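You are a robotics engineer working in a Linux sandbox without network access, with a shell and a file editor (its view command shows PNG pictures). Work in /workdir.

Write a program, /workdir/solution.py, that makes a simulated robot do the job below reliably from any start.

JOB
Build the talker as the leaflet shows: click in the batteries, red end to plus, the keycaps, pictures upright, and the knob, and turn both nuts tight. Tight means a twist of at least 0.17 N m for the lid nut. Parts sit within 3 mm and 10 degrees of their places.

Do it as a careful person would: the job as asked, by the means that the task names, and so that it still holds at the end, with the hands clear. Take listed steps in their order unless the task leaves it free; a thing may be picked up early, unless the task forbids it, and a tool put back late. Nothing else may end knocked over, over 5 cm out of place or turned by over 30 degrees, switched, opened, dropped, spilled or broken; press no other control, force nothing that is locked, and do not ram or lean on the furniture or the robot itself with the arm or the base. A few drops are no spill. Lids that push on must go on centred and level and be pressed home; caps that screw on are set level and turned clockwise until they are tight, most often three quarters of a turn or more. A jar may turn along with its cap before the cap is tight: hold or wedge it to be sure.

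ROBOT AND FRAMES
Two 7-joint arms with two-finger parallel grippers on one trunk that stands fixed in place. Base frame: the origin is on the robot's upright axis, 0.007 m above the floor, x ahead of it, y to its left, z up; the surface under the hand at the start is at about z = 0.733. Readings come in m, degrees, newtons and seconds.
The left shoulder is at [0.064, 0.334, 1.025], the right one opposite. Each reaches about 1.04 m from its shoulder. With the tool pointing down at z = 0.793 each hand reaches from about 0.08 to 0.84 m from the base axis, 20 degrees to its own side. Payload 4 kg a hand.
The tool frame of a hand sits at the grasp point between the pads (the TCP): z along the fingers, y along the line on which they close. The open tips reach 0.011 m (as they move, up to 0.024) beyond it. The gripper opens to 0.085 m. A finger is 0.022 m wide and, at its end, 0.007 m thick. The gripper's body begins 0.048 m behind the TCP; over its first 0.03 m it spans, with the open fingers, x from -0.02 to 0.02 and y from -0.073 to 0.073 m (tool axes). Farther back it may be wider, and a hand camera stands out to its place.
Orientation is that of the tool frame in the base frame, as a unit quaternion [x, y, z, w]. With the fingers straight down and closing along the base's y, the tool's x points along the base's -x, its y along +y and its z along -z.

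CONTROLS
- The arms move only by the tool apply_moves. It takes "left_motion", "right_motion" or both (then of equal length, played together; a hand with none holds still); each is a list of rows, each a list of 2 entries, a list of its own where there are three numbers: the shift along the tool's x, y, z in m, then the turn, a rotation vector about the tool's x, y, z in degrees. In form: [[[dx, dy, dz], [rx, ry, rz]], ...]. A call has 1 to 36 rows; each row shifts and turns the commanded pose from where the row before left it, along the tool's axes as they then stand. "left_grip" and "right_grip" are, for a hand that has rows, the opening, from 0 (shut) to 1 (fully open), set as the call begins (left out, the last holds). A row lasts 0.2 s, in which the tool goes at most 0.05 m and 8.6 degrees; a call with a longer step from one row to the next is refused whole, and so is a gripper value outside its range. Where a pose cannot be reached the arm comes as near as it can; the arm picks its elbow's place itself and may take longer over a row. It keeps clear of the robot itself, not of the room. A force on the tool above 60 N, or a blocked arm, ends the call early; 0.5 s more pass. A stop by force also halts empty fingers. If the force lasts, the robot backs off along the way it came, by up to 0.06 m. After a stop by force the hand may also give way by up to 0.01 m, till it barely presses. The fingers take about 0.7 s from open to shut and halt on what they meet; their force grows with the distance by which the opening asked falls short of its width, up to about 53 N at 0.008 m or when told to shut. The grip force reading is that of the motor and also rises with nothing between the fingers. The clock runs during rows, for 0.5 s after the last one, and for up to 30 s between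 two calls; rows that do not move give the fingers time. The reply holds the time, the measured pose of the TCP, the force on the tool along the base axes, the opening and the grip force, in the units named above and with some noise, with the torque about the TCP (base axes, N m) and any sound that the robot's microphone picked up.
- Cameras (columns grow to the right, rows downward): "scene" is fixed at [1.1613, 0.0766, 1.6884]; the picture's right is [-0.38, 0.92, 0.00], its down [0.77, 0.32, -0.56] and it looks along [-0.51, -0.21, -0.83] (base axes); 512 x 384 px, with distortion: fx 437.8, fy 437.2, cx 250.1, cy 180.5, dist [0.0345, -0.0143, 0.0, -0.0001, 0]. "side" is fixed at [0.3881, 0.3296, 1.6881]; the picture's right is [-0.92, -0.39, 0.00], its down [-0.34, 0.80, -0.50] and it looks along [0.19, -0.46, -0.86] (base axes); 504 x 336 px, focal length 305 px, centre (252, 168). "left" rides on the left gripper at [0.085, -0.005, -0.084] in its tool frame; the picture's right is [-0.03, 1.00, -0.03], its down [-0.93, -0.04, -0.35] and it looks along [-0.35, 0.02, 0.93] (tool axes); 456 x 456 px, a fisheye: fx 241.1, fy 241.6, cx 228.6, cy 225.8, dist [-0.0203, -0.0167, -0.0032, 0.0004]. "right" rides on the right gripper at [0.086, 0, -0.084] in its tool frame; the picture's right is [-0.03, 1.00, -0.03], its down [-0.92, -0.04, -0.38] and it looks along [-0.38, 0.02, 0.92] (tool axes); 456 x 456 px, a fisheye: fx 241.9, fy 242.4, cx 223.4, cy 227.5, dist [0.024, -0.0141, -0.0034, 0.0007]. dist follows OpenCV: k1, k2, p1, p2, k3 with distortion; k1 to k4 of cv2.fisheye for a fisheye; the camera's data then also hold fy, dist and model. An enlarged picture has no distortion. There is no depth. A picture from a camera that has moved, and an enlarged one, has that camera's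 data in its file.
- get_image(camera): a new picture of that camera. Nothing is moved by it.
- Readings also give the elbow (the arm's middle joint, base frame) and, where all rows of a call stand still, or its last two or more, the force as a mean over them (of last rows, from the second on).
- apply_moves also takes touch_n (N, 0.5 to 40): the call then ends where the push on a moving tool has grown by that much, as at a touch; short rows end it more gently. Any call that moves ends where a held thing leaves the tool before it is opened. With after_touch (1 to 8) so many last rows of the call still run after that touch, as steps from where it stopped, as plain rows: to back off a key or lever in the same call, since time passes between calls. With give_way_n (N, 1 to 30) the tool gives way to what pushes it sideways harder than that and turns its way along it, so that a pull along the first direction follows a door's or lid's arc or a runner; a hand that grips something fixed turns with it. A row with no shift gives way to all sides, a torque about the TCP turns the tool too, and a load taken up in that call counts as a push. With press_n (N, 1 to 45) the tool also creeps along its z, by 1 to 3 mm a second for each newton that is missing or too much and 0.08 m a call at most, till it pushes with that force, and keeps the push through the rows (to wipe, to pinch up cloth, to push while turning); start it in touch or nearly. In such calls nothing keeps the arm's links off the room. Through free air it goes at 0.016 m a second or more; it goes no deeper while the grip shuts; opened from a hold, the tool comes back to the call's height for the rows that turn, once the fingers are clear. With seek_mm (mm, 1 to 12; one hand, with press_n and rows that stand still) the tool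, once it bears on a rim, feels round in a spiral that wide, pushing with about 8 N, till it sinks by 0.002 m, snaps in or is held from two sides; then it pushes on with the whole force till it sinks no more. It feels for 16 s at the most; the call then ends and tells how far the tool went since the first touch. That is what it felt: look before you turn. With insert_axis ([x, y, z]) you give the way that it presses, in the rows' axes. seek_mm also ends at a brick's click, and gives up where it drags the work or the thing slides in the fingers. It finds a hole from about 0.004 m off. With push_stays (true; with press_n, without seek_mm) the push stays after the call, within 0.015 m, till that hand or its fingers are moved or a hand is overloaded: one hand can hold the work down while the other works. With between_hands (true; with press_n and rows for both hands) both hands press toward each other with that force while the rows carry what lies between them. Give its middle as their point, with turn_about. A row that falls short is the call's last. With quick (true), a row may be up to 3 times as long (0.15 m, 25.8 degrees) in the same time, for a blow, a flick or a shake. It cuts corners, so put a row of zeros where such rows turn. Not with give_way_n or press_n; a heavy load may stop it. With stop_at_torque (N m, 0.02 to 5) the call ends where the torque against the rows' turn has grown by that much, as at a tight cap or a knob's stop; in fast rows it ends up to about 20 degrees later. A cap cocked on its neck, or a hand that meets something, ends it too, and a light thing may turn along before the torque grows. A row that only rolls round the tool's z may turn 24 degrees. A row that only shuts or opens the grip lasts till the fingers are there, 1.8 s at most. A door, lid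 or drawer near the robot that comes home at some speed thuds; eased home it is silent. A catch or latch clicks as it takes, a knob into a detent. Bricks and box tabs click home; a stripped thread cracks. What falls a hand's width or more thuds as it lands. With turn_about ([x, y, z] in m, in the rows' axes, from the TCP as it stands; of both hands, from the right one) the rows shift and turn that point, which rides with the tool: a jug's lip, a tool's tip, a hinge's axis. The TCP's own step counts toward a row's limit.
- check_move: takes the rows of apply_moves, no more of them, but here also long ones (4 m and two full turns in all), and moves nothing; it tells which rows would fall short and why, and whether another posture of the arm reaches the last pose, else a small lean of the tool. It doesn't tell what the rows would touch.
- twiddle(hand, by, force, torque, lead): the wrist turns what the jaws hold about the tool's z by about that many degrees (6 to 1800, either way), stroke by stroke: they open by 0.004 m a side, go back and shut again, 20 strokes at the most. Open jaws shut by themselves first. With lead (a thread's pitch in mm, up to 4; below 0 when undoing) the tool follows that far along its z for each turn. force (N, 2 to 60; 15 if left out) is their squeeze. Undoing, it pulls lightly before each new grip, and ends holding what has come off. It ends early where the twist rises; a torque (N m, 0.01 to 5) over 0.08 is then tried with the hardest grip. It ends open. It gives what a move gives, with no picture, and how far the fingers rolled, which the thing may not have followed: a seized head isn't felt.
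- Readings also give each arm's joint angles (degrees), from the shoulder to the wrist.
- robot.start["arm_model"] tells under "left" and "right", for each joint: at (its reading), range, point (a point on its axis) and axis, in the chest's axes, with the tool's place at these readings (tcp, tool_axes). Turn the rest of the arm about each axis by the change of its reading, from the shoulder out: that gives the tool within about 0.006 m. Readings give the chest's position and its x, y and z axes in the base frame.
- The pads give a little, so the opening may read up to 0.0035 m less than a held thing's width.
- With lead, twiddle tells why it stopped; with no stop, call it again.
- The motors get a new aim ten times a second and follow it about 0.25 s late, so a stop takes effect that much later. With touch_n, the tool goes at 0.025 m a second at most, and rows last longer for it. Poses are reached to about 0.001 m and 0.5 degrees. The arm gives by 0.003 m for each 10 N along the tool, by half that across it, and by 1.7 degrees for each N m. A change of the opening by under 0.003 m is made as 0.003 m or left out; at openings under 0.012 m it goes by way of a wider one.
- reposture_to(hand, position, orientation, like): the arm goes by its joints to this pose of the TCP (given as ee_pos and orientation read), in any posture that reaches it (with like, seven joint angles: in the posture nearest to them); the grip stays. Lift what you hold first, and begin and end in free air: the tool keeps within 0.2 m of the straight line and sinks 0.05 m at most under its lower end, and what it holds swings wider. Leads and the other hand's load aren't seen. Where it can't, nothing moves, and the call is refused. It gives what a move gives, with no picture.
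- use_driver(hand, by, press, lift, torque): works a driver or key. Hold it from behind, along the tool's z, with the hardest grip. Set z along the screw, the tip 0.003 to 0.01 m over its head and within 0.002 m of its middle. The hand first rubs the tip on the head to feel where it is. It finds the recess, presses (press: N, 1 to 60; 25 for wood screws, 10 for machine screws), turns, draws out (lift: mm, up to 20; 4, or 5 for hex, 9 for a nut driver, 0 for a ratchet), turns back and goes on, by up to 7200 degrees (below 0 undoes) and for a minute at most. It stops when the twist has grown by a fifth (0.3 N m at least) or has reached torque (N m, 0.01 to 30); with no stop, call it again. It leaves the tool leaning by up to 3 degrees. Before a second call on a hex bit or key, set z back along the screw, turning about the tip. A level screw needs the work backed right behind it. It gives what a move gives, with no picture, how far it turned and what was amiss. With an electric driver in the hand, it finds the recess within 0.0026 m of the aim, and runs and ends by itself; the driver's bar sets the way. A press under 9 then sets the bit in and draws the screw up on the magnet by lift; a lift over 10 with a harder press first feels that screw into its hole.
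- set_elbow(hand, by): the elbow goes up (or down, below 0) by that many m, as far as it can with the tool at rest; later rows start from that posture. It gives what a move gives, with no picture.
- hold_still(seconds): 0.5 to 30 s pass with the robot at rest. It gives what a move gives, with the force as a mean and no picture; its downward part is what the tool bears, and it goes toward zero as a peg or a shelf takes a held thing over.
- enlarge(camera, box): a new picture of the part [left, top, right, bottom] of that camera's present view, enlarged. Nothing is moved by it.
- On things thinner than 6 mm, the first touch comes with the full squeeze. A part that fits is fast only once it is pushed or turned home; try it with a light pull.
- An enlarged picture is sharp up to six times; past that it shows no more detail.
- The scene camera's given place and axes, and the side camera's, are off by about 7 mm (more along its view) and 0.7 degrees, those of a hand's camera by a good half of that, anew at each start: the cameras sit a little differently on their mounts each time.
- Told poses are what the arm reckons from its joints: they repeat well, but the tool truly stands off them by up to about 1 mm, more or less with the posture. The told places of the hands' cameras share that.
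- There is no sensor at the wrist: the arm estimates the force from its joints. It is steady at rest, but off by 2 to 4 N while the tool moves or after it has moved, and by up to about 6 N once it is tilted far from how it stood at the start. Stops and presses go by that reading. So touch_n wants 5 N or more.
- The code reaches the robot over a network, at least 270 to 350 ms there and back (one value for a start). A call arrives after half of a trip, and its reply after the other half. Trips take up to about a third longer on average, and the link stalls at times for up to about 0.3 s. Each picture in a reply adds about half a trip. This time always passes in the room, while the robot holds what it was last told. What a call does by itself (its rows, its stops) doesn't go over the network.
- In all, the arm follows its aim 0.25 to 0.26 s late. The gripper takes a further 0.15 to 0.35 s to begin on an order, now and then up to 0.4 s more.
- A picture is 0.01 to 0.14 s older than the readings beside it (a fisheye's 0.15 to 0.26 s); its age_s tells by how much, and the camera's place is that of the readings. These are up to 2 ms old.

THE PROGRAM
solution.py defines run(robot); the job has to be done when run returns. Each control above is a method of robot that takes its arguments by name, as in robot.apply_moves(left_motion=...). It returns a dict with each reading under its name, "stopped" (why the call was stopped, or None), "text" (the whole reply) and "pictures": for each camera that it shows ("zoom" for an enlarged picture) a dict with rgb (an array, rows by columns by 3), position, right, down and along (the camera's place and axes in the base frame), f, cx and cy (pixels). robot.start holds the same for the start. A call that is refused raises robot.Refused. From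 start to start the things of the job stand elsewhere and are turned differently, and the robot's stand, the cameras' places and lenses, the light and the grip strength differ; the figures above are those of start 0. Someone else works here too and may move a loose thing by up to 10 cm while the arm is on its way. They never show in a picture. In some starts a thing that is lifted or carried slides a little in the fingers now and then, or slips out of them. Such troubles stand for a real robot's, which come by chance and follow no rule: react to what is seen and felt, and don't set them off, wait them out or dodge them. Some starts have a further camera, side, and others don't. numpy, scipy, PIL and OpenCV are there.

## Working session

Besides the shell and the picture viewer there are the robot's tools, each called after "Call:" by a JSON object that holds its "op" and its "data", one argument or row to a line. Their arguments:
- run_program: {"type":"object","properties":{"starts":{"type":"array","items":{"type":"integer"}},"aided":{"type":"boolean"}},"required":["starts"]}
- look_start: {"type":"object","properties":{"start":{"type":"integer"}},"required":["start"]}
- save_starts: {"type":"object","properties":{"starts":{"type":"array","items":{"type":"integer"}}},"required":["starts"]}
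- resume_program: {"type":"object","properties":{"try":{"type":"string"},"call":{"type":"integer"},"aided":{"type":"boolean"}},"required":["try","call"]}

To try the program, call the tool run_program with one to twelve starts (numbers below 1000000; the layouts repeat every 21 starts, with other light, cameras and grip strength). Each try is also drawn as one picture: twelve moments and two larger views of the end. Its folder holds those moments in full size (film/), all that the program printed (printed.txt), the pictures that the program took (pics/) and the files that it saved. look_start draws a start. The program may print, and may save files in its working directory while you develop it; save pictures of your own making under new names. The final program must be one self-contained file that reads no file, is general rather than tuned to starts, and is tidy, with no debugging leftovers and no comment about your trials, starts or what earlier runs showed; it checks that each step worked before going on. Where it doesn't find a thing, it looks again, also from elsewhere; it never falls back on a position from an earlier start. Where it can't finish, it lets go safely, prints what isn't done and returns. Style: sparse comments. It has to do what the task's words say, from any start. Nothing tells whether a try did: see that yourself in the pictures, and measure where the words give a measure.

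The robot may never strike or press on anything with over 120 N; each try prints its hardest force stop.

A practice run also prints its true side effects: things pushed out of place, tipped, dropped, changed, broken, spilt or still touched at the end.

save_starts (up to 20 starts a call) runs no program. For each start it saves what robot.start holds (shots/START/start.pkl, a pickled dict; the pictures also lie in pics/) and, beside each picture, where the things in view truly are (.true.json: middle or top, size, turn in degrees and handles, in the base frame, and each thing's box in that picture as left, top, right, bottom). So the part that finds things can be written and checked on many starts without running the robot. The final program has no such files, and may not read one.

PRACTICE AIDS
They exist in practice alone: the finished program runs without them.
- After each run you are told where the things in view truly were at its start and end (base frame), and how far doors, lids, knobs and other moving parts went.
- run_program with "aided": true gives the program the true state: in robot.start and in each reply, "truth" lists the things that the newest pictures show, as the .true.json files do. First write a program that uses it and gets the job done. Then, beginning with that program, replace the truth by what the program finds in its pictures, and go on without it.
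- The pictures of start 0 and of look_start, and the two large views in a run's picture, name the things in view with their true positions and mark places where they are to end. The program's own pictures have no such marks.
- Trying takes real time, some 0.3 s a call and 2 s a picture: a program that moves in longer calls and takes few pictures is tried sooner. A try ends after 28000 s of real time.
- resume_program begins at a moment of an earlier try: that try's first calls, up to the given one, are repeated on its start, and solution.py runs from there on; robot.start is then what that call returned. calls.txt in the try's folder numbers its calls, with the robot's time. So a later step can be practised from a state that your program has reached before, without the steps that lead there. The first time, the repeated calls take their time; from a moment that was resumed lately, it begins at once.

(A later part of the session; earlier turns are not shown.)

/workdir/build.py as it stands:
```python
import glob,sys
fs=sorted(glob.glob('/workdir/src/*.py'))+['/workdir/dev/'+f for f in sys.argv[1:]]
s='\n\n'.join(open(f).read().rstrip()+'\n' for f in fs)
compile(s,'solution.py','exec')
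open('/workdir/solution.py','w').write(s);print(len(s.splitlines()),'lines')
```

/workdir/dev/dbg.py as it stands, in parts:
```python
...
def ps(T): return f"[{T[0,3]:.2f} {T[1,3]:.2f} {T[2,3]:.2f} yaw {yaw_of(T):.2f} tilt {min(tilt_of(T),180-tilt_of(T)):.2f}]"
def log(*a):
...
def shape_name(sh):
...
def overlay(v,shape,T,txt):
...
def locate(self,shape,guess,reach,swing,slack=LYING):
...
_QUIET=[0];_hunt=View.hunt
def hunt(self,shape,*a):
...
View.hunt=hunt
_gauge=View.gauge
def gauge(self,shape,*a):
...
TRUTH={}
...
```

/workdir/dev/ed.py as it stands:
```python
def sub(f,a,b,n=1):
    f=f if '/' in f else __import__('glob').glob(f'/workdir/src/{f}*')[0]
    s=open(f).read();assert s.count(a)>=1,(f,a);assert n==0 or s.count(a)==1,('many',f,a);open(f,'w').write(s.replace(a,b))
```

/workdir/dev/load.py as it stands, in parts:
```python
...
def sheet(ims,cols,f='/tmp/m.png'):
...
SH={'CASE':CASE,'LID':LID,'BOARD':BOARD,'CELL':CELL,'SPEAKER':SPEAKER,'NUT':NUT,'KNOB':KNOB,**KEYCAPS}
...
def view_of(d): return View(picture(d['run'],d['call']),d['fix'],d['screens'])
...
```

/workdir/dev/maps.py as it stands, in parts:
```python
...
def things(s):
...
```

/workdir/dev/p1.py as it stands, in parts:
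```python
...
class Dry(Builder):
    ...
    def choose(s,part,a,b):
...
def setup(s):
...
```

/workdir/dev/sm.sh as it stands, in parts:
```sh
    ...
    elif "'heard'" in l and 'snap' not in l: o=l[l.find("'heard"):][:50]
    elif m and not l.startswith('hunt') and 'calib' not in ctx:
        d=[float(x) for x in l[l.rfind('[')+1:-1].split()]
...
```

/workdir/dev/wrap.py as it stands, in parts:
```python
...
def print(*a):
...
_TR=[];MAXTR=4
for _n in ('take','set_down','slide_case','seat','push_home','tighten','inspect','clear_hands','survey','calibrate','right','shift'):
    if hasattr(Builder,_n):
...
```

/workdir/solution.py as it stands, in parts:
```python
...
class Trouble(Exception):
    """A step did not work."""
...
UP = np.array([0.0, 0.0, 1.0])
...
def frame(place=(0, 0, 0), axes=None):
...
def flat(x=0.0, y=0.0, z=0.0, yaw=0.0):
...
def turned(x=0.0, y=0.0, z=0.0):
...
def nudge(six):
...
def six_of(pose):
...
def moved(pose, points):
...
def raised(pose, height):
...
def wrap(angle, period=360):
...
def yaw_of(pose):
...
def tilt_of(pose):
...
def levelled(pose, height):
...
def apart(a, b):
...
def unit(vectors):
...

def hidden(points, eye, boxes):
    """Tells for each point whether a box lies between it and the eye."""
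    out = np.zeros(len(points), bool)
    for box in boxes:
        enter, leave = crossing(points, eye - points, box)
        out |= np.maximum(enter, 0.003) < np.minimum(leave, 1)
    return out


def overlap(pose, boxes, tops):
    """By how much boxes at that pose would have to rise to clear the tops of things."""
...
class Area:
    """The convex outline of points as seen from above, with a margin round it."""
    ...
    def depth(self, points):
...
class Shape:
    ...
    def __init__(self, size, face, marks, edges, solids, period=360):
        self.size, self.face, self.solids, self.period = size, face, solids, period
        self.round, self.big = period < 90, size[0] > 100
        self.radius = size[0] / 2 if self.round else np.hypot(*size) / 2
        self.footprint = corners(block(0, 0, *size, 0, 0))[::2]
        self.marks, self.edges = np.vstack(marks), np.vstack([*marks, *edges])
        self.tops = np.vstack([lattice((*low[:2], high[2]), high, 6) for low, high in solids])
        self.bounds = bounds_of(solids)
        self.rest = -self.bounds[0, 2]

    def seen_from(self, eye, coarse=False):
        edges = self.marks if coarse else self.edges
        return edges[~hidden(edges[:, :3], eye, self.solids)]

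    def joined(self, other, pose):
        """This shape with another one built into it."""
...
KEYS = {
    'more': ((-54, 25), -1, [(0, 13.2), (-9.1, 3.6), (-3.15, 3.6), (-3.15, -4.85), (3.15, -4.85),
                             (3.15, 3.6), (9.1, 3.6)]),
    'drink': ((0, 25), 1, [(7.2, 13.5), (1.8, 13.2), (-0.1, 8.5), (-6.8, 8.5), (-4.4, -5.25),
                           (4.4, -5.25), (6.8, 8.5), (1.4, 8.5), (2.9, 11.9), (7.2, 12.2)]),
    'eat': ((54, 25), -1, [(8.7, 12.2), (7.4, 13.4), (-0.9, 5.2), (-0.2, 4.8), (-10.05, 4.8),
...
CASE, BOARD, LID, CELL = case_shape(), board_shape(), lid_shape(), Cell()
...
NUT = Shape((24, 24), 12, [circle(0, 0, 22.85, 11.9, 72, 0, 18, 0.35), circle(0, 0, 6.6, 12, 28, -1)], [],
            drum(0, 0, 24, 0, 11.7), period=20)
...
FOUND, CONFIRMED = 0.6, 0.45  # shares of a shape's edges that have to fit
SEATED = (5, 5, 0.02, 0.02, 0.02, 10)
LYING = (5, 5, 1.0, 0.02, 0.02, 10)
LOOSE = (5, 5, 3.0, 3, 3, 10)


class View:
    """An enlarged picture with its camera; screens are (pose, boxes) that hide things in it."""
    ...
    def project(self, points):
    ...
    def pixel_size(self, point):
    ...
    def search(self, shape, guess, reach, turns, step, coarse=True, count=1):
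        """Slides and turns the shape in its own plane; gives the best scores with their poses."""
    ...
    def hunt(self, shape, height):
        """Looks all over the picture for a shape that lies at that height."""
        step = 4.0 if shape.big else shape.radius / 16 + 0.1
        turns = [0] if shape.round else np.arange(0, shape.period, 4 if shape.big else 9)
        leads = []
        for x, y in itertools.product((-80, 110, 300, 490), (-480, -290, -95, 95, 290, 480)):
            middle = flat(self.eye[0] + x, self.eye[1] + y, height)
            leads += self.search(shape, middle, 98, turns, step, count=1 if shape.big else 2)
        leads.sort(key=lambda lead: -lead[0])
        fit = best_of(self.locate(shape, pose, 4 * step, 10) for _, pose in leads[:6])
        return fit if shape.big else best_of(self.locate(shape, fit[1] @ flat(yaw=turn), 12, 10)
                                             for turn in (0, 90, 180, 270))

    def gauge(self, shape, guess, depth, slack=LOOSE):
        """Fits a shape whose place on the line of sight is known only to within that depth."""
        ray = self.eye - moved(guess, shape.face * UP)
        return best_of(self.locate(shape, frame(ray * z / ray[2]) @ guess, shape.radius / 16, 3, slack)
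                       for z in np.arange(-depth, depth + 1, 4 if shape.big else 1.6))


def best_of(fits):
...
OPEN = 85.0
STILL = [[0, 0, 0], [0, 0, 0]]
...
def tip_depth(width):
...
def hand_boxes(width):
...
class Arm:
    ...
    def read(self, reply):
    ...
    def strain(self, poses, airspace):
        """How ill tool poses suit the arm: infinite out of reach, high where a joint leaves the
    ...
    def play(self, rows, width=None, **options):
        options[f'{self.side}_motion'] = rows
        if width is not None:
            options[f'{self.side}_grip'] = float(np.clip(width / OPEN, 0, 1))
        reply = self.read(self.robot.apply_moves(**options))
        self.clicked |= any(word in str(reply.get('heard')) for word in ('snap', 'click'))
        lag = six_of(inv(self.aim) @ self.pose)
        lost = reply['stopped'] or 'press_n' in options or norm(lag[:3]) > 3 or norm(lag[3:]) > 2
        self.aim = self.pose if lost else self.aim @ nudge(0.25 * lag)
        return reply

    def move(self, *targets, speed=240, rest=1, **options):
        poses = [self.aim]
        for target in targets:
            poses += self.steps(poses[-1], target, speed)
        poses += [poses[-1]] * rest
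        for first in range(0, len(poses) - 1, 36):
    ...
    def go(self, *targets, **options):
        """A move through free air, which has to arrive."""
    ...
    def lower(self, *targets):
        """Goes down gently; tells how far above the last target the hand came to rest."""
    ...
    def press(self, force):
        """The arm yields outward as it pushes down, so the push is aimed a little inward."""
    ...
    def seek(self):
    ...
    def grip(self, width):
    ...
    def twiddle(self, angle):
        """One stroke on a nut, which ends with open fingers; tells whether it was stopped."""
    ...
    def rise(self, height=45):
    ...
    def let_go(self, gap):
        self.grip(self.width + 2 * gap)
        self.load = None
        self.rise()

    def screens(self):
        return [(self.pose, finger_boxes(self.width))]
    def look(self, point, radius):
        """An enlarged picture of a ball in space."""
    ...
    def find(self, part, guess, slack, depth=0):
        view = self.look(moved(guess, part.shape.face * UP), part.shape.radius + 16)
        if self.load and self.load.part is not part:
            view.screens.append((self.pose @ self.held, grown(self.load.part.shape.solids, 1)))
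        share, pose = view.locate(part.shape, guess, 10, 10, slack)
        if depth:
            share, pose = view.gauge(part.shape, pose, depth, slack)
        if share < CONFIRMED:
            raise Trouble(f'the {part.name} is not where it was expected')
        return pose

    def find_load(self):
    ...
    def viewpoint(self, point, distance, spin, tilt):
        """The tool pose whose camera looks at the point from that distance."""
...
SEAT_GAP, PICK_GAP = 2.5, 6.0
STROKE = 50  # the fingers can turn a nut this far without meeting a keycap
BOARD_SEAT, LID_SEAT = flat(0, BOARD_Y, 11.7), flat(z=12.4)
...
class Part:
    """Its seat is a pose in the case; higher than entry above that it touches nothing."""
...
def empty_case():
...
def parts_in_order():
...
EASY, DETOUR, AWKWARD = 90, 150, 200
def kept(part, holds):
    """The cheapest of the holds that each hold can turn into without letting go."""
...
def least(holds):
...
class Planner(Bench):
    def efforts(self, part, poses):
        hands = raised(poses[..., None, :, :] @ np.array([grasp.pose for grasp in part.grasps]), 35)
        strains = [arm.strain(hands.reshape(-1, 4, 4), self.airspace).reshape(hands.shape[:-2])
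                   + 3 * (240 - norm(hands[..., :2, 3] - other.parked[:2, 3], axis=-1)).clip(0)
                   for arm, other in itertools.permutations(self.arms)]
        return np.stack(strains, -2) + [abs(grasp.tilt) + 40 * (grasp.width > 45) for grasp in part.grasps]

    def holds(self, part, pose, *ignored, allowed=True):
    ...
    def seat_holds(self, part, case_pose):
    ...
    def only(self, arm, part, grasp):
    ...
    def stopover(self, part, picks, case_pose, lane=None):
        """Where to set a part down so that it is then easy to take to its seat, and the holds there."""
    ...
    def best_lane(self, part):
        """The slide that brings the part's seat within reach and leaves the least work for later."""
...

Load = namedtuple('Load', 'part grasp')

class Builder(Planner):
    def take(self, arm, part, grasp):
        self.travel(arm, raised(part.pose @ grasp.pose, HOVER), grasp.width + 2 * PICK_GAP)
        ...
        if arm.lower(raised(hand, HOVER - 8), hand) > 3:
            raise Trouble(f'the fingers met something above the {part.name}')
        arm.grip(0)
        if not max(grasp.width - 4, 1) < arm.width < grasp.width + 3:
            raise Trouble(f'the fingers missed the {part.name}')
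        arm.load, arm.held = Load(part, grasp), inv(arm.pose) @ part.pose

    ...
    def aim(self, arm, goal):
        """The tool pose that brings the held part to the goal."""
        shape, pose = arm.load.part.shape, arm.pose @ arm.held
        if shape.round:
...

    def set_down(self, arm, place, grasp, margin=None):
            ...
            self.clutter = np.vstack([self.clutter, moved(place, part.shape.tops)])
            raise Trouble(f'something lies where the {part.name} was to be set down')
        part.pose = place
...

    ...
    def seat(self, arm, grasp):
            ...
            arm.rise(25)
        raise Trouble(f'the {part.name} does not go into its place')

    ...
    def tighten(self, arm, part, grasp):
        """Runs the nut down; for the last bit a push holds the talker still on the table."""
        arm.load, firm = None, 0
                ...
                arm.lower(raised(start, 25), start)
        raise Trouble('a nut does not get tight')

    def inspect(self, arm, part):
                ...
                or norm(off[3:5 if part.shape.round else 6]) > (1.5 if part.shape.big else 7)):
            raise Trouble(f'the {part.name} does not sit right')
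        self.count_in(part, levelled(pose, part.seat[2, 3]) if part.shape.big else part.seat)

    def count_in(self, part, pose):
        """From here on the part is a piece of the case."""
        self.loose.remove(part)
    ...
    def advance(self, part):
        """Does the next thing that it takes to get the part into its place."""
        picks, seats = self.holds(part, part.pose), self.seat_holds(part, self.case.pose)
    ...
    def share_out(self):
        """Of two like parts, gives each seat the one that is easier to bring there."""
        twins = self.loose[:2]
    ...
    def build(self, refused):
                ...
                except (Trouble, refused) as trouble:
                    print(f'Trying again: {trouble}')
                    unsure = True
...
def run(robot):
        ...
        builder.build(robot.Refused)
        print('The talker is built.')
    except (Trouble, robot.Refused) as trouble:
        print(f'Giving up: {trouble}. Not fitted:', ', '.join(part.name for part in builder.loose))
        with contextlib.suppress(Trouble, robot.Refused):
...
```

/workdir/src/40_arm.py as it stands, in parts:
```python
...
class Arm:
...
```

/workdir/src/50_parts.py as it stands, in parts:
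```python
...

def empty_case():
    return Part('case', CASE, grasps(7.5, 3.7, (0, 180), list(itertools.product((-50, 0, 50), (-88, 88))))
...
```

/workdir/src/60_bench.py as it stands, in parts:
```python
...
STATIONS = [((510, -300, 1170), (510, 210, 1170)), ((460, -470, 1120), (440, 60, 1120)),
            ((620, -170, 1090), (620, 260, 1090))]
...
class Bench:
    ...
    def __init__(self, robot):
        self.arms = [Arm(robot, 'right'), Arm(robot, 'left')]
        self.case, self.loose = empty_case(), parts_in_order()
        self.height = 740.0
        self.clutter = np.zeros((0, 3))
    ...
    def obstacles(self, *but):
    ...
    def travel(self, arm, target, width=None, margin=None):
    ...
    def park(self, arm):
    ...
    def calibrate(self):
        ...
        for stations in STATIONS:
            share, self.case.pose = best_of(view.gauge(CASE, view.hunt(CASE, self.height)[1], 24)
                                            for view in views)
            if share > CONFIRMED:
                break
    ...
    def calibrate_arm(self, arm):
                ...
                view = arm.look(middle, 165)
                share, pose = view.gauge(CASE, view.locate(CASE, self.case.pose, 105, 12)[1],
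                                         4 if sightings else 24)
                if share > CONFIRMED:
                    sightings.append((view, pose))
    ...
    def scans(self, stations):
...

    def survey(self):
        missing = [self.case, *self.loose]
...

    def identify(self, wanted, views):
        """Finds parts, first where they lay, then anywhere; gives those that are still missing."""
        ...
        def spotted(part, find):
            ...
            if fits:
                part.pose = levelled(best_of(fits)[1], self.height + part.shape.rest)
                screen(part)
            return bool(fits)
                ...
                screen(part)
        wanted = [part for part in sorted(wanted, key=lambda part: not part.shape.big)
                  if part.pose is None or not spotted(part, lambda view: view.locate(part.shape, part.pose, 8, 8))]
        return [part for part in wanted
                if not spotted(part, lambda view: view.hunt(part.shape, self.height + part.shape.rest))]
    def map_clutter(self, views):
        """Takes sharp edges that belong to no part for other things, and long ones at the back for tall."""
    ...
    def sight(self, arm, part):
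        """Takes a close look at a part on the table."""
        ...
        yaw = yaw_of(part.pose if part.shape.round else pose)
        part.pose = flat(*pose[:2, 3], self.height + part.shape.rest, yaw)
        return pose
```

```bash
cd /workdir; cp -r src dev/src_v2; python3 - <<'E'
import sys; sys.path.insert(0,'dev')
from ed import sub
# ---- geometry
sub('10','''def hidden(points, eye, boxes):''','''def meeting(eyes, points):
    """Where lines of sight come closest to one another, and by how much they miss that place."""
    across = [np.eye(3) - np.outer(ray, ray) for ray in unit(np.subtract(points, eyes))]
    place = np.linalg.solve(sum(across), sum(map(np.dot, across, eyes)))
    return place, norm(across[0] @ (place - eyes[0]))


def hidden(points, eye, boxes):''')
# ---- shapes
sub('20','''        self.rest = -self.bounds[0, 2]
''','''        self.rest = -self.bounds[0, 2]
        self.stride = 4.0 if self.big else self.radius / 16 + 0.1
        self.turns = [0] if self.round else np.arange(0, 360, 4 if self.big else 9)

    def middle(self, pose):
        return moved(pose, self.face * UP)
''')
# ---- vision
sub('30','''LOOSE = (5, 5, 3.0, 3, 3, 10)
''','''LOOSE = (5, 5, 3.0, 3, 3, 10)
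ASKEW = (5, 5, 10.0, 10, 10, 10)
''')
sub('30','''        step = 4.0 if shape.big else shape.radius / 16 + 0.1
        turns = [0] if shape.round else np.arange(0, shape.period, 4 if shape.big else 9)
        leads = []
''','''        leads = []
''')
sub('30','self.search(shape, middle, 98, turns, step, count','self.search(shape, middle, 98, shape.turns, shape.stride, count')
sub('30','self.locate(shape, pose, 4 * step, 10) for _, pose in leads[:6]','self.locate(shape, pose, 4 * shape.stride, 10) for _, pose in leads[:6]')
sub('30','''    def gauge(self, shape, guess, depth, slack=LOOSE):
        """Fits a shape whose place on the line of sight is known only to within that depth."""
        ray = self.eye - moved(guess, shape.face * UP)
        return best_of(self.locate(shape, frame(ray * z / ray[2]) @ guess, shape.radius / 16, 3, slack)
                       for z in np.arange(-depth, depth + 1, 4 if shape.big else 1.6))
''','''    def sweep(self, shape, guess, depth, slack=LOOSE):
        """Fits of a shape whose place on the line of sight is known only to within that depth."""
        ray = self.eye - shape.middle(guess)
        return [self.locate(shape, frame(ray * z / ray[2]) @ guess, shape.radius / 16, 3, slack)
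                for z in np.arange(-depth, depth + 1, 4 if shape.big else 1.6)]

    def rummage(self, shape, guess, taken):
        """Looks for a shape that may have fallen onto other things, but not at the points taken."""
        slope, turns = (6, np.arange(-28, 29, 4)) if shape.big else (18, shape.turns)
        tilts = [turned(a * slope, b * slope) for a in range(-2, 3) for b in range(-2, 3) if abs(a * b) < 4]
        leads = [lead for spot in itertools.product((-70, 0, 70), (-70, 0, 70), (4, 26)) for tilt in tilts
                 for lead in self.search(shape, guess @ frame(spot) @ tilt, 36, turns, shape.stride)]

        def best_free(fits, count):
            free = [fit for fit in fits for middle in [shape.middle(fit[1])] if self.pixel_size(middle)
                    * norm(self.project(taken) - self.project(middle), axis=1).min(initial=9) > 4]
            return sorted(free, key=lambda fit: -fit[0])[:count] or [(0.0, guess)]

        fits = [self.locate(shape, pose, 2 * shape.stride, 8, ASKEW) for _, pose in best_free(leads, 40)]
        return best_free([fit for _, pose in best_free(fits, 3) for fit in self.sweep(shape, pose, 16, ASKEW)], 1)[0]
''')
# ---- arm
sub('40','''        self.aim = self.pose if lost else self.aim @ nudge(0.25 * lag)
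        return reply
''','''        self.aim = self.pose if lost else self.aim @ nudge(0.25 * lag)
        if self.load:
            part = self.load.part
            part.pose = self.pose @ self.held
            if self.width < 5 or 'left the tool' in str(reply['stopped']):
                raise Trouble(f'the {part.name} slipped out of the fingers')
        return reply
''')
sub('40','''        self.grip(self.width + 2 * gap)
        self.load = None
        self.rise()
''','''        self.load = None
        self.grip(self.width + 2 * gap)
        self.rise()
''')
sub('40','''        view = self.look(moved(guess, part.shape.face * UP), part.shape.radius + 16)
''','''        view = self.look(part.shape.middle(guess), part.shape.radius + 16)
''')
sub('40','''            share, pose = view.gauge(part.shape, pose, depth, slack)
''','''            share, pose = max([(share, pose), *view.sweep(part.shape, pose, depth, slack)],
                              key=lambda fit: fit[0] - norm((fit[1] - guess)[:3, 3] * (0.04, 0.04, 0.02)))
''')
# ---- bench
sub('60','''            share, self.case.pose = best_of(view.gauge(CASE, view.hunt(CASE, self.height)[1], 24)
                                            for view in views)
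''','''            share, self.case.pose = best_of(fit for view in views
                                            for fit in view.sweep(CASE, view.hunt(CASE, self.height)[1], 24))
''')
sub('60','''                share, pose = view.gauge(CASE, view.locate(CASE, self.case.pose, 105, 12)[1],
                                         4 if sightings else 24)
''','''                _, pose = view.locate(CASE, self.case.pose, 105, 12)
                share, pose = best_of(view.sweep(CASE, pose, 4 if sightings else 24))
''')
sub('60','''        self.case, self.loose = empty_case(), parts_in_order()
''','''        self.case, self.loose, self.fitted = empty_case(), parts_in_order(), []
''')
s=open('src/60_bench.py').read()
a=s.index('    def survey(self):');b=s.index('    def identify(')
s=s[:a]+'''    def take_stock(self):
        views = self.scans(STATIONS[0])
        missing = self.survey([self.case, *self.loose], views)
        if missing:
            raise Trouble('not to be seen: ' + ', '.join(part.name for part in missing))
        outline = np.vstack([moved(part.pose, part.shape.footprint) for part in (self.case, *self.loose)])
        self.ground, self.first_yaw = Area(outline), yaw_of(self.case.pose)
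        self.airspace = Area(np.vstack([outline, *(arm.shoulder for arm in self.arms)]))
        self.map_clutter(views)

    def survey(self, missing, views=None):
        """Looks all over the table for these parts; gives those that are not to be seen."""
        for stations in STATIONS:
            if missing:
                missing, views = self.identify(missing, views or self.scans(stations)), None
        return missing

    def on_table(self, part, pose):
        return levelled(pose, self.height + part.shape.rest)

    def is_perched(self, part):
        return part.pose[2, 3] > self.height + part.shape.rest + 2.5

'''+s[b:]
s=s.replace('''                part.pose = levelled(best_of(fits)[1], self.height + part.shape.rest)
''','''                part.pose = self.on_table(part, best_of(fits)[1])
''')
s=s.replace('''        wanted = [part for part in sorted(wanted, key=lambda part: not part.shape.big)
                  if part.pose is None or not spotted(part, lambda view: view.locate(part.shape, part.pose, 8, 8))]
''','''        wanted = [part for part in sorted(wanted, key=lambda part: not part.shape.big) if part.pose is None
                  or not spotted(part, lambda view: view.locate(part.shape, self.on_table(part, part.pose), 8, 8))]
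''')
s=s.replace('''        part.pose = flat(*pose[:2, 3], self.height + part.shape.rest, yaw)
        return pose
''','''        part.pose = flat(*pose[:2, 3], self.height + part.shape.rest, yaw)
''')
open('src/60_bench.py','w').write(s)
# ---- plan
sub('70','''    def efforts(self, part, poses):
        hands = raised(poses[..., None, :, :] @ np.array([grasp.pose for grasp in part.grasps]), 35)
        strains = [arm.strain(hands.reshape(-1, 4, 4), self.airspace).reshape(hands.shape[:-2])
                   + 3 * (240 - norm(hands[..., :2, 3] - other.parked[:2, 3], axis=-1)).clip(0)
                   for arm, other in itertools.permutations(self.arms)]
        return np.stack(strains, -2) + [abs(grasp.tilt) + 40 * (grasp.width > 45) for grasp in part.grasps]
''','''    def strains(self, hands):
        return np.stack([arm.strain(hands.reshape(-1, 4, 4), self.airspace).reshape(hands.shape[:-2])
                         + 3 * (240 - norm(hands[..., :2, 3] - other.parked[:2, 3], axis=-1)).clip(0)
                         for arm, other in itertools.permutations(self.arms)], -2)

    def efforts(self, part, poses):
        hands = raised(poses[..., None, :, :] @ np.array([grasp.pose for grasp in part.grasps]), 35)
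        return self.strains(hands) + [abs(grasp.tilt) + 40 * (grasp.width > 45) for grasp in part.grasps]

    def tour(self, point, distance):
        """Points a camera at a point from one side after another; gives the arm each time."""
        hands = np.array([[arm.viewpoint(point, distance, spin, tilt) for spin in range(0, 360, 20)
                           for tilt in (0, 10, 22, 34, 44)] for arm in self.arms])
        ways = (hands @ np.array([[arm.mount] for arm in self.arms]))[..., :3, 2]
        tops = self.obstacles()
        costs = self.strains(hands) + [[10 * max(overlap(hand, hand_boxes(OPEN), tops) + 30, 0) for hand in row]
                                       for row in hands]
        for _ in range(4):
            side, index = np.unravel_index(costs.argmin(), costs.shape)
            if costs[side, index] < AWKWARD:
                self.travel(self.arms[side], hands[side, index], OPEN)
                yield self.arms[side]
                costs[ways @ ways[side, index] > np.cos(np.radians(20))] = np.inf
                costs[side] -= 20
''')
E
cat > src/80_job.py <<'E'
# ---------------------------------------------------------------- the job

HOVER = 45
CLICK_FORCE = 38
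TIGHT = 0.45  # N m; well above the twist asked for, as the reading is rough
NUT_OPENING = 32

Load = namedtuple('Load', 'part grasp')


class Builder(Planner):
    def __init__(self, robot):
        super().__init__(robot)
        self.troubles = Trouble, robot.Refused
        self.handled = None

    def take(self, arm, part, grasp):
        self.handled = part
        self.travel(arm, raised(part.pose @ grasp.pose, HOVER), grasp.width + 2 * PICK_GAP)
        if not self.is_perched(part):
            self.sight(arm, part)
        hand = part.pose @ grasp.pose
        if arm.lower(raised(hand, HOVER - 8), hand) > (6 if self.is_perched(part) else 3):
            raise Trouble(f'the fingers met something above the {part.name}')
        arm.grip(0)
        if not max(grasp.width - 4, 1) < arm.width < grasp.width + (8 if self.is_perched(part) else 3):
            raise Trouble(f'the fingers missed the {part.name}')
        arm.held = inv(arm.pose) @ part.pose

    def lift(self, arm, part, grasp):
        self.take(arm, part, grasp)
        arm.load = Load(part, grasp)
        arm.go(raised(arm.pose, 20), rest=0)

    def aim(self, arm, goal):
        """The tool pose that brings the held part to the goal."""
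        shape, pose = arm.load.part.shape, arm.pose @ arm.held
        if shape.round:
            goal = flat(*goal[:3, 3], yaw_of(pose))
        if tilt_of(pose) < (1 if shape.big else 5):
            pose = levelled(pose, pose[2, 3])
        return goal @ inv(pose) @ arm.pose

    def set_down(self, arm, place, grasp, margin=None):
        part, leeway = arm.load.part, 14
        self.travel(arm, raised(place @ grasp.pose, 25), margin=margin)
        with contextlib.suppress(Trouble):
            arm.find_load()
            leeway = 7
        hand = self.aim(arm, place)
        if arm.lower(raised(hand, 18), raised(hand, -0.5)) > leeway:
            self.clutter = np.vstack([self.clutter, moved(place, part.shape.tops)])
            raise Trouble(f'something lies where the {part.name} was to be set down')
        part.pose = place
        arm.let_go(PICK_GAP)

    def shift(self, part, case_pose, lane=None, margin=None):
        picks = self.holds(part, part.pose)
        place, holds = self.stopover(part, picks, case_pose, lane)
        arm, first, last = self.choose(part, picks, holds)
        self.lift(arm, part, first)
        self.set_down(arm, place, last, margin)

    def slide_case(self, part):
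        case = self.case
        place, lane, blockers = self.best_lane(part)
        for other in blockers:
            self.shift(other, place, lane)
        arm, grasp, _ = self.choose(case, self.holds(case, case.pose), self.holds(case, place))
        self.take(arm, case, grasp)
        arm.move(place @ inv(arm.held), speed=50, touch_n=15)
        case.pose = self.on_table(case, arm.pose @ arm.held)
        arm.let_go(PICK_GAP)
        self.sight(arm, case)

    def seat_of(self, part):
        return self.case.pose @ part.seat

    def seat(self, arm, grasp):
        part = arm.load.part
        for _ in range(3):
            self.travel(arm, raised(self.seat_of(part) @ grasp.pose, part.entry + 22))
            arm.find_load()
            if part.shape is not LID:
                self.sight(arm, self.case)
            hand = self.aim(arm, self.seat_of(part))
            arm.clicked = False
            arm.lower(raised(hand, part.entry + 18), raised(hand, -2))
            if part.shape is not CELL and arm.pose[2, 3] > hand[2, 3] + 4 and not arm.clicked:
                arm.seek()
            if arm.clicked or arm.pose[2, 3] < hand[2, 3] + (8 if part.shape is CELL else 4):
                return
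            arm.rise(25)
        raise Trouble(f'the {part.name} does not go into its place')

    def click_in(self, arm, part):
        """Presses the held part home; where the fingers slide on it, pushes on its middle instead."""
        axes, arm.load = arm.pose[:3, :3], None
        if not arm.clicked:
            arm.press(CLICK_FORCE)
        arm.let_go(SEAT_GAP)
        heel = np.clip(120 * axes[2, 0], -10, 10)
        for x, y in ((0, 0), (3, 0), (-3, 0), (0, 2), (0, -2)):
            if not arm.clicked:
                self.sight(arm, self.case)
                top = moved(self.seat_of(part), (0, 0, part.shape.bounds[1, 2]))
                hand = frame(top, axes) @ flat(heel + x, y, -tip_depth(0))
                arm.grip(0)
                arm.lower(raised(hand, 15), hand)
                arm.press(CLICK_FORCE + 2)
                arm.rise()
        if not arm.clicked:
            raise Trouble(f'the {part.name} does not click')
        self.count_in(part, part.seat)

    def straddle(self, arm, part, grasp):
        """Brings the open fingers down round a nut that sits on its stud."""
        self.travel(arm, raised(self.seat_of(part) @ grasp.pose, 35), NUT_OPENING, margin=12)
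        self.sight(arm, self.case)
        hand = self.seat_of(part) @ grasp.pose
        if arm.lower(raised(hand, 25), raised(hand, -1.5)) > 5:
            raise Trouble('the fingers met something above the nut')

    def tighten(self, arm, part, grasp):
        """Runs the nut down; for the last bit a push holds the talker still on the table."""
        arm.load, firm = None, 0
        for _ in range(50):
            before = self.case.pose
            stopped = arm.twiddle(STROKE)
            with contextlib.suppress(Trouble):
                self.sight(arm, self.case)
            firm = firm + 1 if stopped or yaw_of(inv(self.case.pose) @ before) > 6 else 0
            if abs(six_of(inv(before) @ self.case.pose)).max() < 2:
                self.case.pose = before
            arm.go(raised(self.seat_of(part) @ grasp.pose, -1.5), width=NUT_OPENING, rest=0)
            if firm:
                arm.grip(0)
                if arm.width < 18:
                    break
                arm.play([STILL] * 3 + [[[0, 0, 0], [0, 0, 2.5]]] * 14,
                         press_n=min(0.45 * arm.squeeze, 15), stop_at_torque=TIGHT)
                arm.let_go(4)
                if firm == 2:
                    return
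                self.straddle(arm, part, grasp)
        raise Trouble('a nut does not get tight')

    def inspect(self, arm, part):
        """Looks whether the part sits right, if need be from several sides."""
        whole = Part('talker', self.case.shape.joined(part.shape, part.seat))
        arm.grip(OPEN)
        for eye in itertools.chain([arm], self.tour(self.seat_of(part)[:3, 3], 240)):
            with contextlib.suppress(Trouble):
                case = eye.find(whole, self.case.pose, LYING)
                pose = inv(case) @ eye.find(part, case @ part.seat, *((LOOSE, 8) if part.shape.big else (SEATED,)))
                off = six_of(inv(part.seat) @ pose)
                if (max(norm(off[:3]), case[2, 3] - self.height) < (2.8 if part.shape.big else 2.2)
                        and norm(off[3:5 if part.shape.round else 6]) < 1.5):
                    self.case.pose = self.on_table(self.case, case)
                    self.count_in(part, levelled(pose, part.seat[2, 3]) if part.shape.big else part.seat)
                    return
        raise Trouble(f'the {part.name} does not sit right')

    def count_in(self, part, pose):
        """From here on the part is a piece of the case."""
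        self.loose.remove(part)
        self.fitted.append(part)
        self.case.shape = self.case.shape.joined(part.shape, pose)
        if part.shape is BOARD:
            for other in self.loose[:len(KEYS)]:
                other.seat = pose @ inv(BOARD_SEAT) @ other.seat
        if part.shape is LID:
            self.case.grasps = [grasp._replace(pose=pose @ grasp.pose) for grasp in part.grasps]

    def is_on_stud(self, part):
        return part.shape is NUT and apart(part.pose, self.seat_of(part)) < 3.5

    def advance(self, part):
        """Does the next thing that it takes to get the part into its place."""
        picks, seats = self.holds(part, part.pose), self.seat_holds(part, self.case.pose)
        arm, first, last = self.choose(part, picks, seats)
        if self.is_on_stud(part):
            self.straddle(arm, part, last)
            self.fasten(arm, part, last)
        elif least(seats) > DETOUR:
            self.slide_case(part)
        elif least(picks + kept(part, seats)) >= least(picks) + least(seats) + DETOUR:
            self.shift(part, self.case.pose)
        else:
            if part.shape is LID:  # once in the hand, it hides the case
                self.travel(arm, raised(self.seat_of(part) @ last.pose, HOVER), OPEN)
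                self.sight(arm, self.case)
            self.lift(arm, part, first)
            self.seat(arm, last)
            self.fasten(arm, part, last)

    def fasten(self, arm, part, grasp):
        if part.clicks:
            self.click_in(arm, part)
            return
        if part.shape is NUT:
            self.tighten(arm, part, grasp)
        else:
            arm.let_go(SEAT_GAP)
        self.inspect(arm, part)

    def share_out(self):
        """Of two like parts, gives each seat the one that is easier to bring there."""
        twins = self.loose[:2]
        if len(twins) == 2 and twins[0].shape is twins[1].shape and not self.is_perched(twins[0]):
            picks = [self.holds(part, part.pose) for part in twins]
            seats = [kept(part, self.seat_holds(part, self.case.pose)) for part in twins]
            costs = least(np.array(picks)[:, None] + seats).clip(0, 2 * AWKWARD)
            if costs[::-1].trace() < costs.trace():
                twins[0].pose, twins[1].pose = twins[1].pose, twins[0].pose

    def fit_next(self):
        part = self.loose[0]
        for _ in range(5):
            self.share_out()
            self.advance(part)
            if part in self.fitted:
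                return
        raise Trouble(f'there is no way to bring the {part.name} to its place')

    def clear_hands(self):
        for arm in self.arms:
            load, arm.load = arm.load, None
            if load:
                arm.grip(0)
            if load and arm.width > 5:
                arm.load = load
                arm.rise(25)
                picks = self.only(arm, *load)
                place, holds = self.stopover(load.part, picks, self.case.pose)
                self.set_down(arm, place, self.choose(load.part, picks, holds)[2], margin=30)
            elif arm.pose[2, 3] < self.height + 130:
                arm.let_go(SEAT_GAP)

    def examine(self, part):
        """Looks for a part near its last place until two views agree on where and how high it lies."""
        shape, guess = part.shape, self.on_table(part, part.pose)
        others = [other.shape.middle(other.pose if other in self.loose else self.seat_of(other))
                  for other in self.loose + self.fitted if other is not part and not (shape.big or other.shape.big)]
        sightings = []
        for arm in self.tour(guess[:3, 3] + 25 * UP, 340 if shape.big else 260):
            view = arm.look(guess[:3, 3] + 25 * UP, shape.radius + 90)
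            share, pose = view.rummage(shape, guess, np.reshape(others, (-1, 3)))
            if share < CONFIRMED:
                continue
            for eye, fit in sightings:
                middle, miss = meeting([eye, view.eye], [shape.middle(fit[1]), shape.middle(pose)])
                best_share, best = best_of([fit, (share, pose)])
                if miss < 1.5 and best_share > FOUND:
                    best = best if shape.big else levelled(best, 0)
                    part.pose = frame(middle - shape.middle(best)) @ best
                    if not self.is_perched(part):
                        part.pose = self.on_table(part, part.pose)
                    return True
            sightings.append((view.eye, (share, pose)))
        return False

    def recover(self):
        """Empties the hands, finds everything anew, and picks up what has fallen onto other things."""
        self.clear_hands()
        part = self.handled
        found = part in self.loose and self.examine(part)
        missing = self.survey([other for other in (self.case, *self.loose) if not (found and other is part)])
        for other in {part, self.loose[0]}.intersection(missing):
            raise Trouble(f'the {other.name} is not to be seen')
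        if found and self.is_perched(part) and not self.is_on_stud(part):
            self.shift(part, self.case.pose, margin=30)

    def persist(self, step, remedy=None):
        for attempt in range(10):
            try:
                if attempt and remedy:
                    remedy()
                step()
                return
            except self.troubles as trouble:
                print(f'Trying again: {trouble}')
        raise Trouble('ten tries did not do it')

    def build(self):
        self.persist(self.calibrate)
        self.persist(self.take_stock)
        while self.loose:
            self.persist(self.fit_next, self.recover)


def run(robot):
    builder = Builder(robot)
    try:
        builder.build()
        print('The talker is built.')
    except Trouble as trouble:
        print(f'Giving up: {trouble}. Not fitted:', ', '.join(part.name for part in builder.loose))
        with contextlib.suppress(*builder.troubles):
            builder.clear_hands()
    for arm in builder.arms:
        with contextlib.suppress(*builder.troubles):
            builder.park(arm)
E
python3 - <<'E'
s=open('/workdir/dev/dbg.py').read()
a=s.index('_gauge=View.gauge');b=s.index('_vinit=')
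s=s[:a]+'''_sweep=View.sweep
def sweep(self,shape,*a):
    was=_QUIET[0];_QUIET[0]=1;fits=_sweep(self,shape,*a);_QUIET[0]=was
    q,T=best_of(fits) if shape is CASE else max(fits,key=lambda fit: fit[0] - norm((fit[1] - _LG[0])[:3, 3] * (0.04, 0.04, 0.02)))
    if was: return fits
    log(f'   gauge q={q:.2f}',ps(T),'d',six_of(inv(_LG[0])@T))
    if self.size[0]<1000: cv2.imwrite(f'fit{_N[0]:03d}_g.jpg',overlay(self,shape,T,f'{_N[0]} g {q:.2f}')[...,::-1],[1,92])
    return fits
_LG=[np.eye(4)]
View.sweep=sweep
_rummage=View.rummage
def rummage(self,shape,guess,taken):
    t=time.time();_QUIET[0]=1;q,T=_rummage(self,shape,guess,taken);_QUIET[0]=0
    _N[0]+=1;n=shape_name(shape)
    key={'CELL':'battery','NUT':'nut','KNOB':'knob','SPEAKER':'speaker','LID':'talker lid','BOARD':'board'}.get(n,n+' keycap')
    tr=[(np.round(np.array(t['centre'])*1e3),t['yaw'],t.get('tilt')) for k,v in TRUTH.items() if key in k and 'rest' not in k for t in v]
    tr=sorted(tr,key=lambda t:norm(t[0][:2]-guess[:2,3]))[:1]
    log(f'   rum{_N[0]} {n} q={q:.2f}',ps(T),'guess',guess[:2,3].round(),'truth',*(tr[0] if tr else ()),f'{time.time()-t:.0f}s')
    cv2.imwrite(f'rum{_N[0]:03d}_{n}.jpg',overlay(self,shape,T,f'{_N[0]} {n} {q:.2f}')[...,::-1],[1,92])
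    with open('rums.pkl','ab') as f: pickle.dump(dict(n=_N[0],shape=n,call=self.call,fix=inv(self.told)@self.pose,screens=self.screens,guess=guess,taken=taken,q=q,T=T,truth=tr),f)
    return q,T
View.rummage=rummage
'''+s[b:]
open('/workdir/dev/dbg.py','w').write(s)
s=open('/workdir/dev/wrap.py').read()
s=s.replace("'push_home','tighten'","'click_in','straddle','examine','tighten'").replace("MAXTR=4","MAXTR=6")
open('/workdir/dev/wrap.py','w').write(s)
s=open('/workdir/dev/sm.sh').read()
s=s.replace("elif m and not l.startswith('hunt')","elif l.startswith('rum'): o=re.sub(' +',' ',l)\n    elif 'touch_n=40' in l: o='push '+('snap' if 'snap' in l else 'NO SNAP')\n    elif 'blocked' in l or 'reach' in l: o=l[:12]+l[l.find('{'):][:110]\n    elif m and not l.startswith('hunt')").replace("[:150]","[30:110]")
open('/workdir/dev/sm.sh','w').write(s)
E
python3 build.py dbg.py wrap.py; python3 -m pyflakes solution.py 2>&1 | head; cat dev/p1.py | head -50
```

```text
1679 lines
python3.13: No module named pyflakes
# offline dry run of the planner on the true layouts
from load import *
from maps import things
import sys
class Dry(Builder):
    def note(s,t): s.out.append(t)
    def travel(s,arm,target,width=None,margin=None):
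        for o in s.arms:
            if o is not arm: o.pose=o.parked
        r=s.route(arm,target,width or 0,12 if arm.load else 30)
        st=arm.strain(np.array(r),s.airspace);j=np.degrees(arm.posture(np.array(r)))
        span=norm(wrist_of(np.array(r))-arm.shoulder,axis=1).max()
        if j[5].min()<10 or span>726 or j[5].max()>115: s.note(f'!route(bend {j[5].min():.0f}..{j[5].max():.0f},span {span:.0f})')
        arm.pose=target
        if width: arm.width=min(width,85)
    def take(s,arm,part,grasp):
        s.travel(arm,raised(part.pose@grasp.pose,HOVER),grasp.width+12);arm.load,arm.held=Load(part,grasp),inv(grasp.pose);arm.width=grasp.width
    def lift(s,arm,part,grasp): s.take(arm,part,grasp);arm.pose=raised(part.pose@grasp.pose,20)
    def choose(s,part,a,b):
        arm,g,h=super().choose(part,a,b);k=s.arms.index(arm);ix=lambda g:[x is g for x in part.grasps].index(True)
        s.note(f"{part.name[:4].strip()}:{arm.side[0].upper()}{g.tilt}{'w' if g.width>45 else ''}"+(f"({a[k,ix(g)]:.0f},{b[k,ix(h)]:.0f})" if max(a[k,ix(g)],b[k,ix(h)])>100 else ''))
        return arm,g,h
    def set_down(s,arm,place,grasp,margin=None):
        s.travel(arm,raised(place@grasp.pose,25));arm.load.part.pose=place;arm.load=None;s.out[-1]+=f'>[{place[0,3]:.0f},{place[1,3]:.0f}]';s.n+=1
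    def slide_case(s,part):
        case=s.case;place,lane,blockers=s.best_lane(part)
        for o in blockers: s.shift(o,place,lane)
        arm,g,_=s.choose(case,s.holds(case,case.pose),s.holds(case,place));s.take(arm,case,g);arm.load=None
        s.note(f'SLIDE{(place-case.pose)[:2,3].round()}/{wrap(yaw_of(place)-yaw_of(case.pose)):.0f}');case.pose=place;arm.pose=raised(place@g.pose,45)
    def seat(s,arm,grasp):
        p=arm.load.part;s.travel(arm,raised(s.case.pose@p.seat@grasp.pose,p.entry+22));arm.load=None;arm.clicked=True
    def tighten(s,*a): pass
    def sight(s,arm,part): return part.pose
Arm.let_go=Arm.grip=lambda *a:None
Arm.find=lambda s,part,guess,slack:guess
def setup(s):
    B=Dry(Dummy());B.out=[];B.n=0
    ds=glob.glob(f'../runs/*_start{s}/state.pkl')
    th=things(s) or [t for v in pickle.load(open(ds[-1],'rb'))['truth'].values() for t in v]
    B.height=th[0]['foot_top_z'][0]*1e3
    for p in [B.case,*B.loose]:
        c=[t for t in th if t['name']==NM.get(p.name,p.name)]
        if not c: B.loose.remove(p);continue
        th.remove(c[0]);p.pose=flat(c[0]['centre'][0]*1e3,c[0]['centre'][1]*1e3,B.height+p.shape.rest,c[0]['yaw'])
    o=np.vstack([moved(p.pose,p.shape.footprint) for p in [B.case,*B.loose]])
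    B.ground=Area(o);B.airspace=Area(np.vstack([o,*(a.shoulder for a in B.arms)]));B.first_yaw=yaw_of(B.case.pose)
    B.clutter=np.vstack([B.clutter]+[moved(flat(t['centre'][0]*1e3,t['centre'][1]*1e3,B.height+12,t['yaw']),lattice((-41,-41,0),(41,41,0),6)) for t in th])
    for a in B.arms: a.pose=a.parked
    return B
if __name__=='__main__':
```

```bash
cd /workdir; python3 - <<'E'
import sys; sys.path.insert(0,'dev')
from ed import sub
sub('80','''        for other in {part, self.loose[0]}.intersection(missing):
            raise Trouble(f'the {other.name} is not to be seen')
        if found and self.is_perched(part) and not self.is_on_stud(part):
            self.shift(part, self.case.pose, margin=30)
''','''        if found and self.is_perched(part) and not self.is_on_stud(part):
            self.shift(part, self.case.pose, margin=30)
        if part in missing or self.loose[0] in missing:
            raise Trouble(f'not to be seen: {names(missing)}')
''')
sub('80','''        print(f'Giving up: {trouble}. Not fitted:', ', '.join(part.name for part in builder.loose))''','''        print(f'Giving up: {trouble}. Not fitted: {names(builder.loose)}.')''')
sub('60','''raise Trouble('not to be seen: ' + ', '.join(part.name for part in missing))''','''raise Trouble(f'not to be seen: {names(missing)}')''')
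sub('50','''def empty_case():''','''def names(parts):
    return ', '.join(part.name for part in parts)


def empty_case():''')
E
cat > dev/drop.py <<'E'
# ---- dev only: lets parts fall now and then
MAXTR=14;_go=Arm.go;_RNG=[];PDROP=0.22
def _g(self,*targets,**k):
    if not _RNG: _RNG.append(np.random.default_rng(int(abs(self.mount[0,3])*1e4+abs(self.mount[1,3])*1e6)))
    if self.load and len(targets)>3 and _RNG[0].random()<PDROP:
        n=int(_RNG[0].integers(1,len(targets)+1))
        _go(self,*targets[:n],**k)
        load,self.load=self.load,None
        self.move(*(targets[n:n+4] or targets[-1:]),width=self.width+8)
        self.grip(0);load.part.pose=self.pose@self.held;self.load=load
        raise Trouble(f'INJECTED drop of {load.part.name} at {n}/{len(targets)}')
    return _go(self,*targets,**k)
Arm.go=_g
E
python3 build.py dbg.py wrap.py; cat dev/load.py | head -40
```

```text
1683 lines
import glob,os
_d=os.path.dirname(os.path.abspath(__file__))
for _f in sorted(glob.glob(_d+'/../src/*.py')): exec(compile(open(_f).read(),_f,'exec'))
import pickle,time
np.set_printoptions(suppress=True,precision=2,linewidth=200)
def save(f,im): cv2.imwrite(f,im[...,::-1])
def overlay(v,shape,T,s=1,txt=''):
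    im=cv2.resize(v.rgb,None,fx=s,fy=s,interpolation=cv2.INTER_CUBIC)
    if shape is not None:
        e=shape.seen_from(moved(inv(T),v.eye));P=moved(T,e[:,:3]);P=P[v.shows(P)]
        for u in (v.project(P)+.5)*s-.5: cv2.circle(im,(int(u[0]*16),int(u[1]*16)),14,(255,0,255),-1,cv2.LINE_AA,4)
    cv2.putText(im,txt,(4,16),0,.5,(255,255,0),1)
    return im
def sheet(ims,cols,f='/tmp/m.png'):
    H=max(i.shape[0] for i in ims);W=max(i.shape[1] for i in ims)
    M=np.zeros(((len(ims)+cols-1)//cols*H,min(cols,len(ims))*W,3),np.uint8)
    for k,i in enumerate(ims): M[k//cols*H:k//cols*H+i.shape[0],k%cols*W:k%cols*W+i.shape[1]]=i
    save(f,M)
def ps(T): return f"[{T[0,3]:.2f} {T[1,3]:.2f} {T[2,3]:.2f} yaw {yaw_of(T):.2f} tilt {tilt_of(T):.2f}]"
import json
SH={'CASE':CASE,'LID':LID,'BOARD':BOARD,'CELL':CELL,'SPEAKER':SPEAKER,'NUT':NUT,'KNOB':KNOB,**KEYCAPS}
def rundir(n):
    n=str(n).split('/');return glob.glob(f'/workdir/runs/{int(n[0]):03d}_start'+(n[1] if n[1:] else '*'))[0]
def picture(n,call,cam='zoom'):
    if n==10: call=[int(l.split()[0]) for l in open(rundir(n)+'/calls.txt') if 'enlarge' in l].index(call)
    b=sorted(glob.glob(f'{rundir(n)}/pics/*_{cam}.png'),key=lambda f:int(f.split('/')[-1].split('_')[0]))[call][:-4]
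    p=json.load(open(b+'.json'));p['rgb']=cv2.imread(b+'.png')[...,::-1].copy();return p
def fits(n):
    out={}
    with open(rundir(n)+'/fits.pkl','rb') as f:
        while True:
            try: d=pickle.load(f)
            except EOFError: return out
            d['run']=n;out[d['n']]=d
def view_of(d): return View(picture(d['run'],d['call']),d['fix'],d['screens'])
def scan_of(d,k):
    p=pickle.load(open(f'{d}/scan{k}.pkl','rb'));T=p['told']
    return View(dict(rgb=cv2.imread(f'{d}/scan{k}.png')[...,::-1].copy(),right=T[:3,0],down=T[:3,1],along=T[:3,2],position=T[:3,3]/1e3,f=p['f'],cx=p['c'][0],cy=p['c'][1]),p['fix'],p['screens'])
class Dummy:
    def __init__(s): s.start=pickle.load(open('/workdir/shots/0/start.pkl','rb'))
```

```bash
cd /workdir/dev; cat > t9.py <<'E'
from load import *
import p1
F=fits('31/6');ims=[]
for n,name in ((39,'drink'),(34,'SPEAKER'),(34,'CELL'),(29,'BOARD'),(39,'NUT')):
    v=view_of(F[n]);sh=SH[name];g=levelled(F[n]['T'],737.3+sh.rest)@flat(-20 if name!='NUT' else 150,20)
    t=time.time();q,T=v.rummage(sh,g,np.zeros((0,3)));print(name,round(q,2),ps(T),round(time.time()-t,1));ims.append(overlay(v,sh,T,.7))
sheet(ims,5)
B=p1.setup(0)
for pt in ((680,-190,760),(850,-560,760),(430,-100,760),(620,300,760),(900,0,760)):
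    t=time.time();print(pt,[(a.side[0],a.pose[:3,3].round(),round(180-tilt_of(a.pose))) for a in B.tour(np.array(pt,float),260)],round(time.time()-t,1))
E
python3 t9.py
```

```text
drink 0.85 [670.57 -135.41 766.19 yaw -96.61 tilt 4.21] 25.6
SPEAKER 0.95 [737.75 -63.02 750.88 yaw -102.61 tilt 0.64] 1.7
CELL 0.8 [732.51 -165.86 758.57 yaw -94.50 tilt 18.63] 9.1
BOARD 0.83 [648.21 -131.79 749.15 yaw -93.65 tilt 0.22] 19.7
NUT 0.44 [736.15 -241.58 729.75 yaw -99.09 tilt 15.27] 2.3Traceback (most recent call last):
  File "/workdir/dev/t9.py", line 8, in <module>
    B=p1.setup(0)
  File "/workdir/dev/p1.py", line 37, in setup
    B=Dry(Dummy());B.out=[];B.n=0
  File "/workdir/dev/../src/80_job.py", line 14, in __init__
    self.troubles = Trouble, robot.Refused
                             ^^^^^^^^^^^^^
AttributeError: 'Dummy' object has no attribute 'Refused'
```

```bash
cd /workdir/dev; sed -i 's/^class Dummy:/class Dummy:\n    Refused=KeyError/' load.py; sed -i 's/^for n,name in (.*/for n,name in ():/; s/^sheet.*//' t9.py; python3 t9.py
```

```text
Traceback (most recent call last):
  File "/workdir/dev/t9.py", line 10, in <module>
    t=time.time();print(pt,[(a.side[0],a.pose[:3,3].round(),round(180-tilt_of(a.pose))) for a in B.tour(np.array(pt,float),260)],round(time.time()-t,1))
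                                                                                                 ~~~~~~^^^^^^^^^^^^^^^^^^^^^^^^
  File "/workdir/dev/../src/70_plan.py", line 38, in tour
    side, index = np.unravel_index(costs.argmin(), costs.shape)
    ^^^^^^^^^^^
ValueError: too many values to unpack (expected 2)
```

```bash
cd /workdir; python3 - <<'E'
import sys; sys.path.insert(0,'dev')
from ed import sub
sub('70','''        hands = np.array([[arm.viewpoint(point, distance, spin, tilt) for spin in range(0, 360, 20)
                           for tilt in (0, 10, 22, 34, 44)] for arm in self.arms])
        ways = (hands @ np.array([[arm.mount] for arm in self.arms]))[..., :3, 2]
        tops = self.obstacles()
        costs = self.strains(hands) + [[10 * max(overlap(hand, hand_boxes(OPEN), tops) + 30, 0) for hand in row]
                                       for row in hands]
''','''        hands = np.array([self.arms[0].viewpoint(point, distance, spin, tilt)
                          for spin in range(0, 360, 20) for tilt in (0, 10, 22, 34, 44)])
        ways, tops = (hands @ self.arms[0].mount)[:, :3, 2], self.obstacles()
        costs = self.strains(hands) + [10 * max(overlap(hand, hand_boxes(OPEN), tops) + 30, 0) for hand in hands]
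''')
sub('70','''                self.travel(self.arms[side], hands[side, index], OPEN)
                yield self.arms[side]
                costs[ways @ ways[side, index] > np.cos(np.radians(20))] = np.inf
''','''                self.travel(self.arms[side], hands[index], OPEN)
                yield self.arms[side]
                costs[:, ways @ ways[index] > np.cos(np.radians(20))] = np.inf
''')
E
cd dev; python3 t9.py; cd ..; python3 build.py dbg.py wrap.py
```

```text
(680, -190, 760) [('l', array([ 648., -156.,  910.]), 22), ('l', array([668., -92., 882.]), 44), ('l', array([ 581., -185.,  882.]), 44), ('r', array([ 691., -181.,  916.]), 0)] 0.3
(850, -560, 760) [('r', array([ 808., -539.,  910.]), 22), ('r', array([ 805., -472.,  882.]), 44), ('r', array([ 751., -555.,  882.]), 44)] 0.2
(430, -100, 760) [('r', array([437., -88., 916.]), 0), ('r', array([ 444., -100.,  916.]), 0), ('r', array([423., -88., 916.]), 0), ('r', array([ 402., -137.,  910.]), 22)] 0.2
(620, 300, 760) [('l', array([633., 305., 916.]), 0), ('l', array([574., 305., 910.]), 22), ('l', array([622., 314., 916.]), 0), ('l', array([631., 291., 916.]), 0)] 0.1
(900, 0, 760) [('l', array([830.,  31., 897.]), 34), ('r', array([846., -83., 882.]), 44)] 0.2
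1681 lines
```

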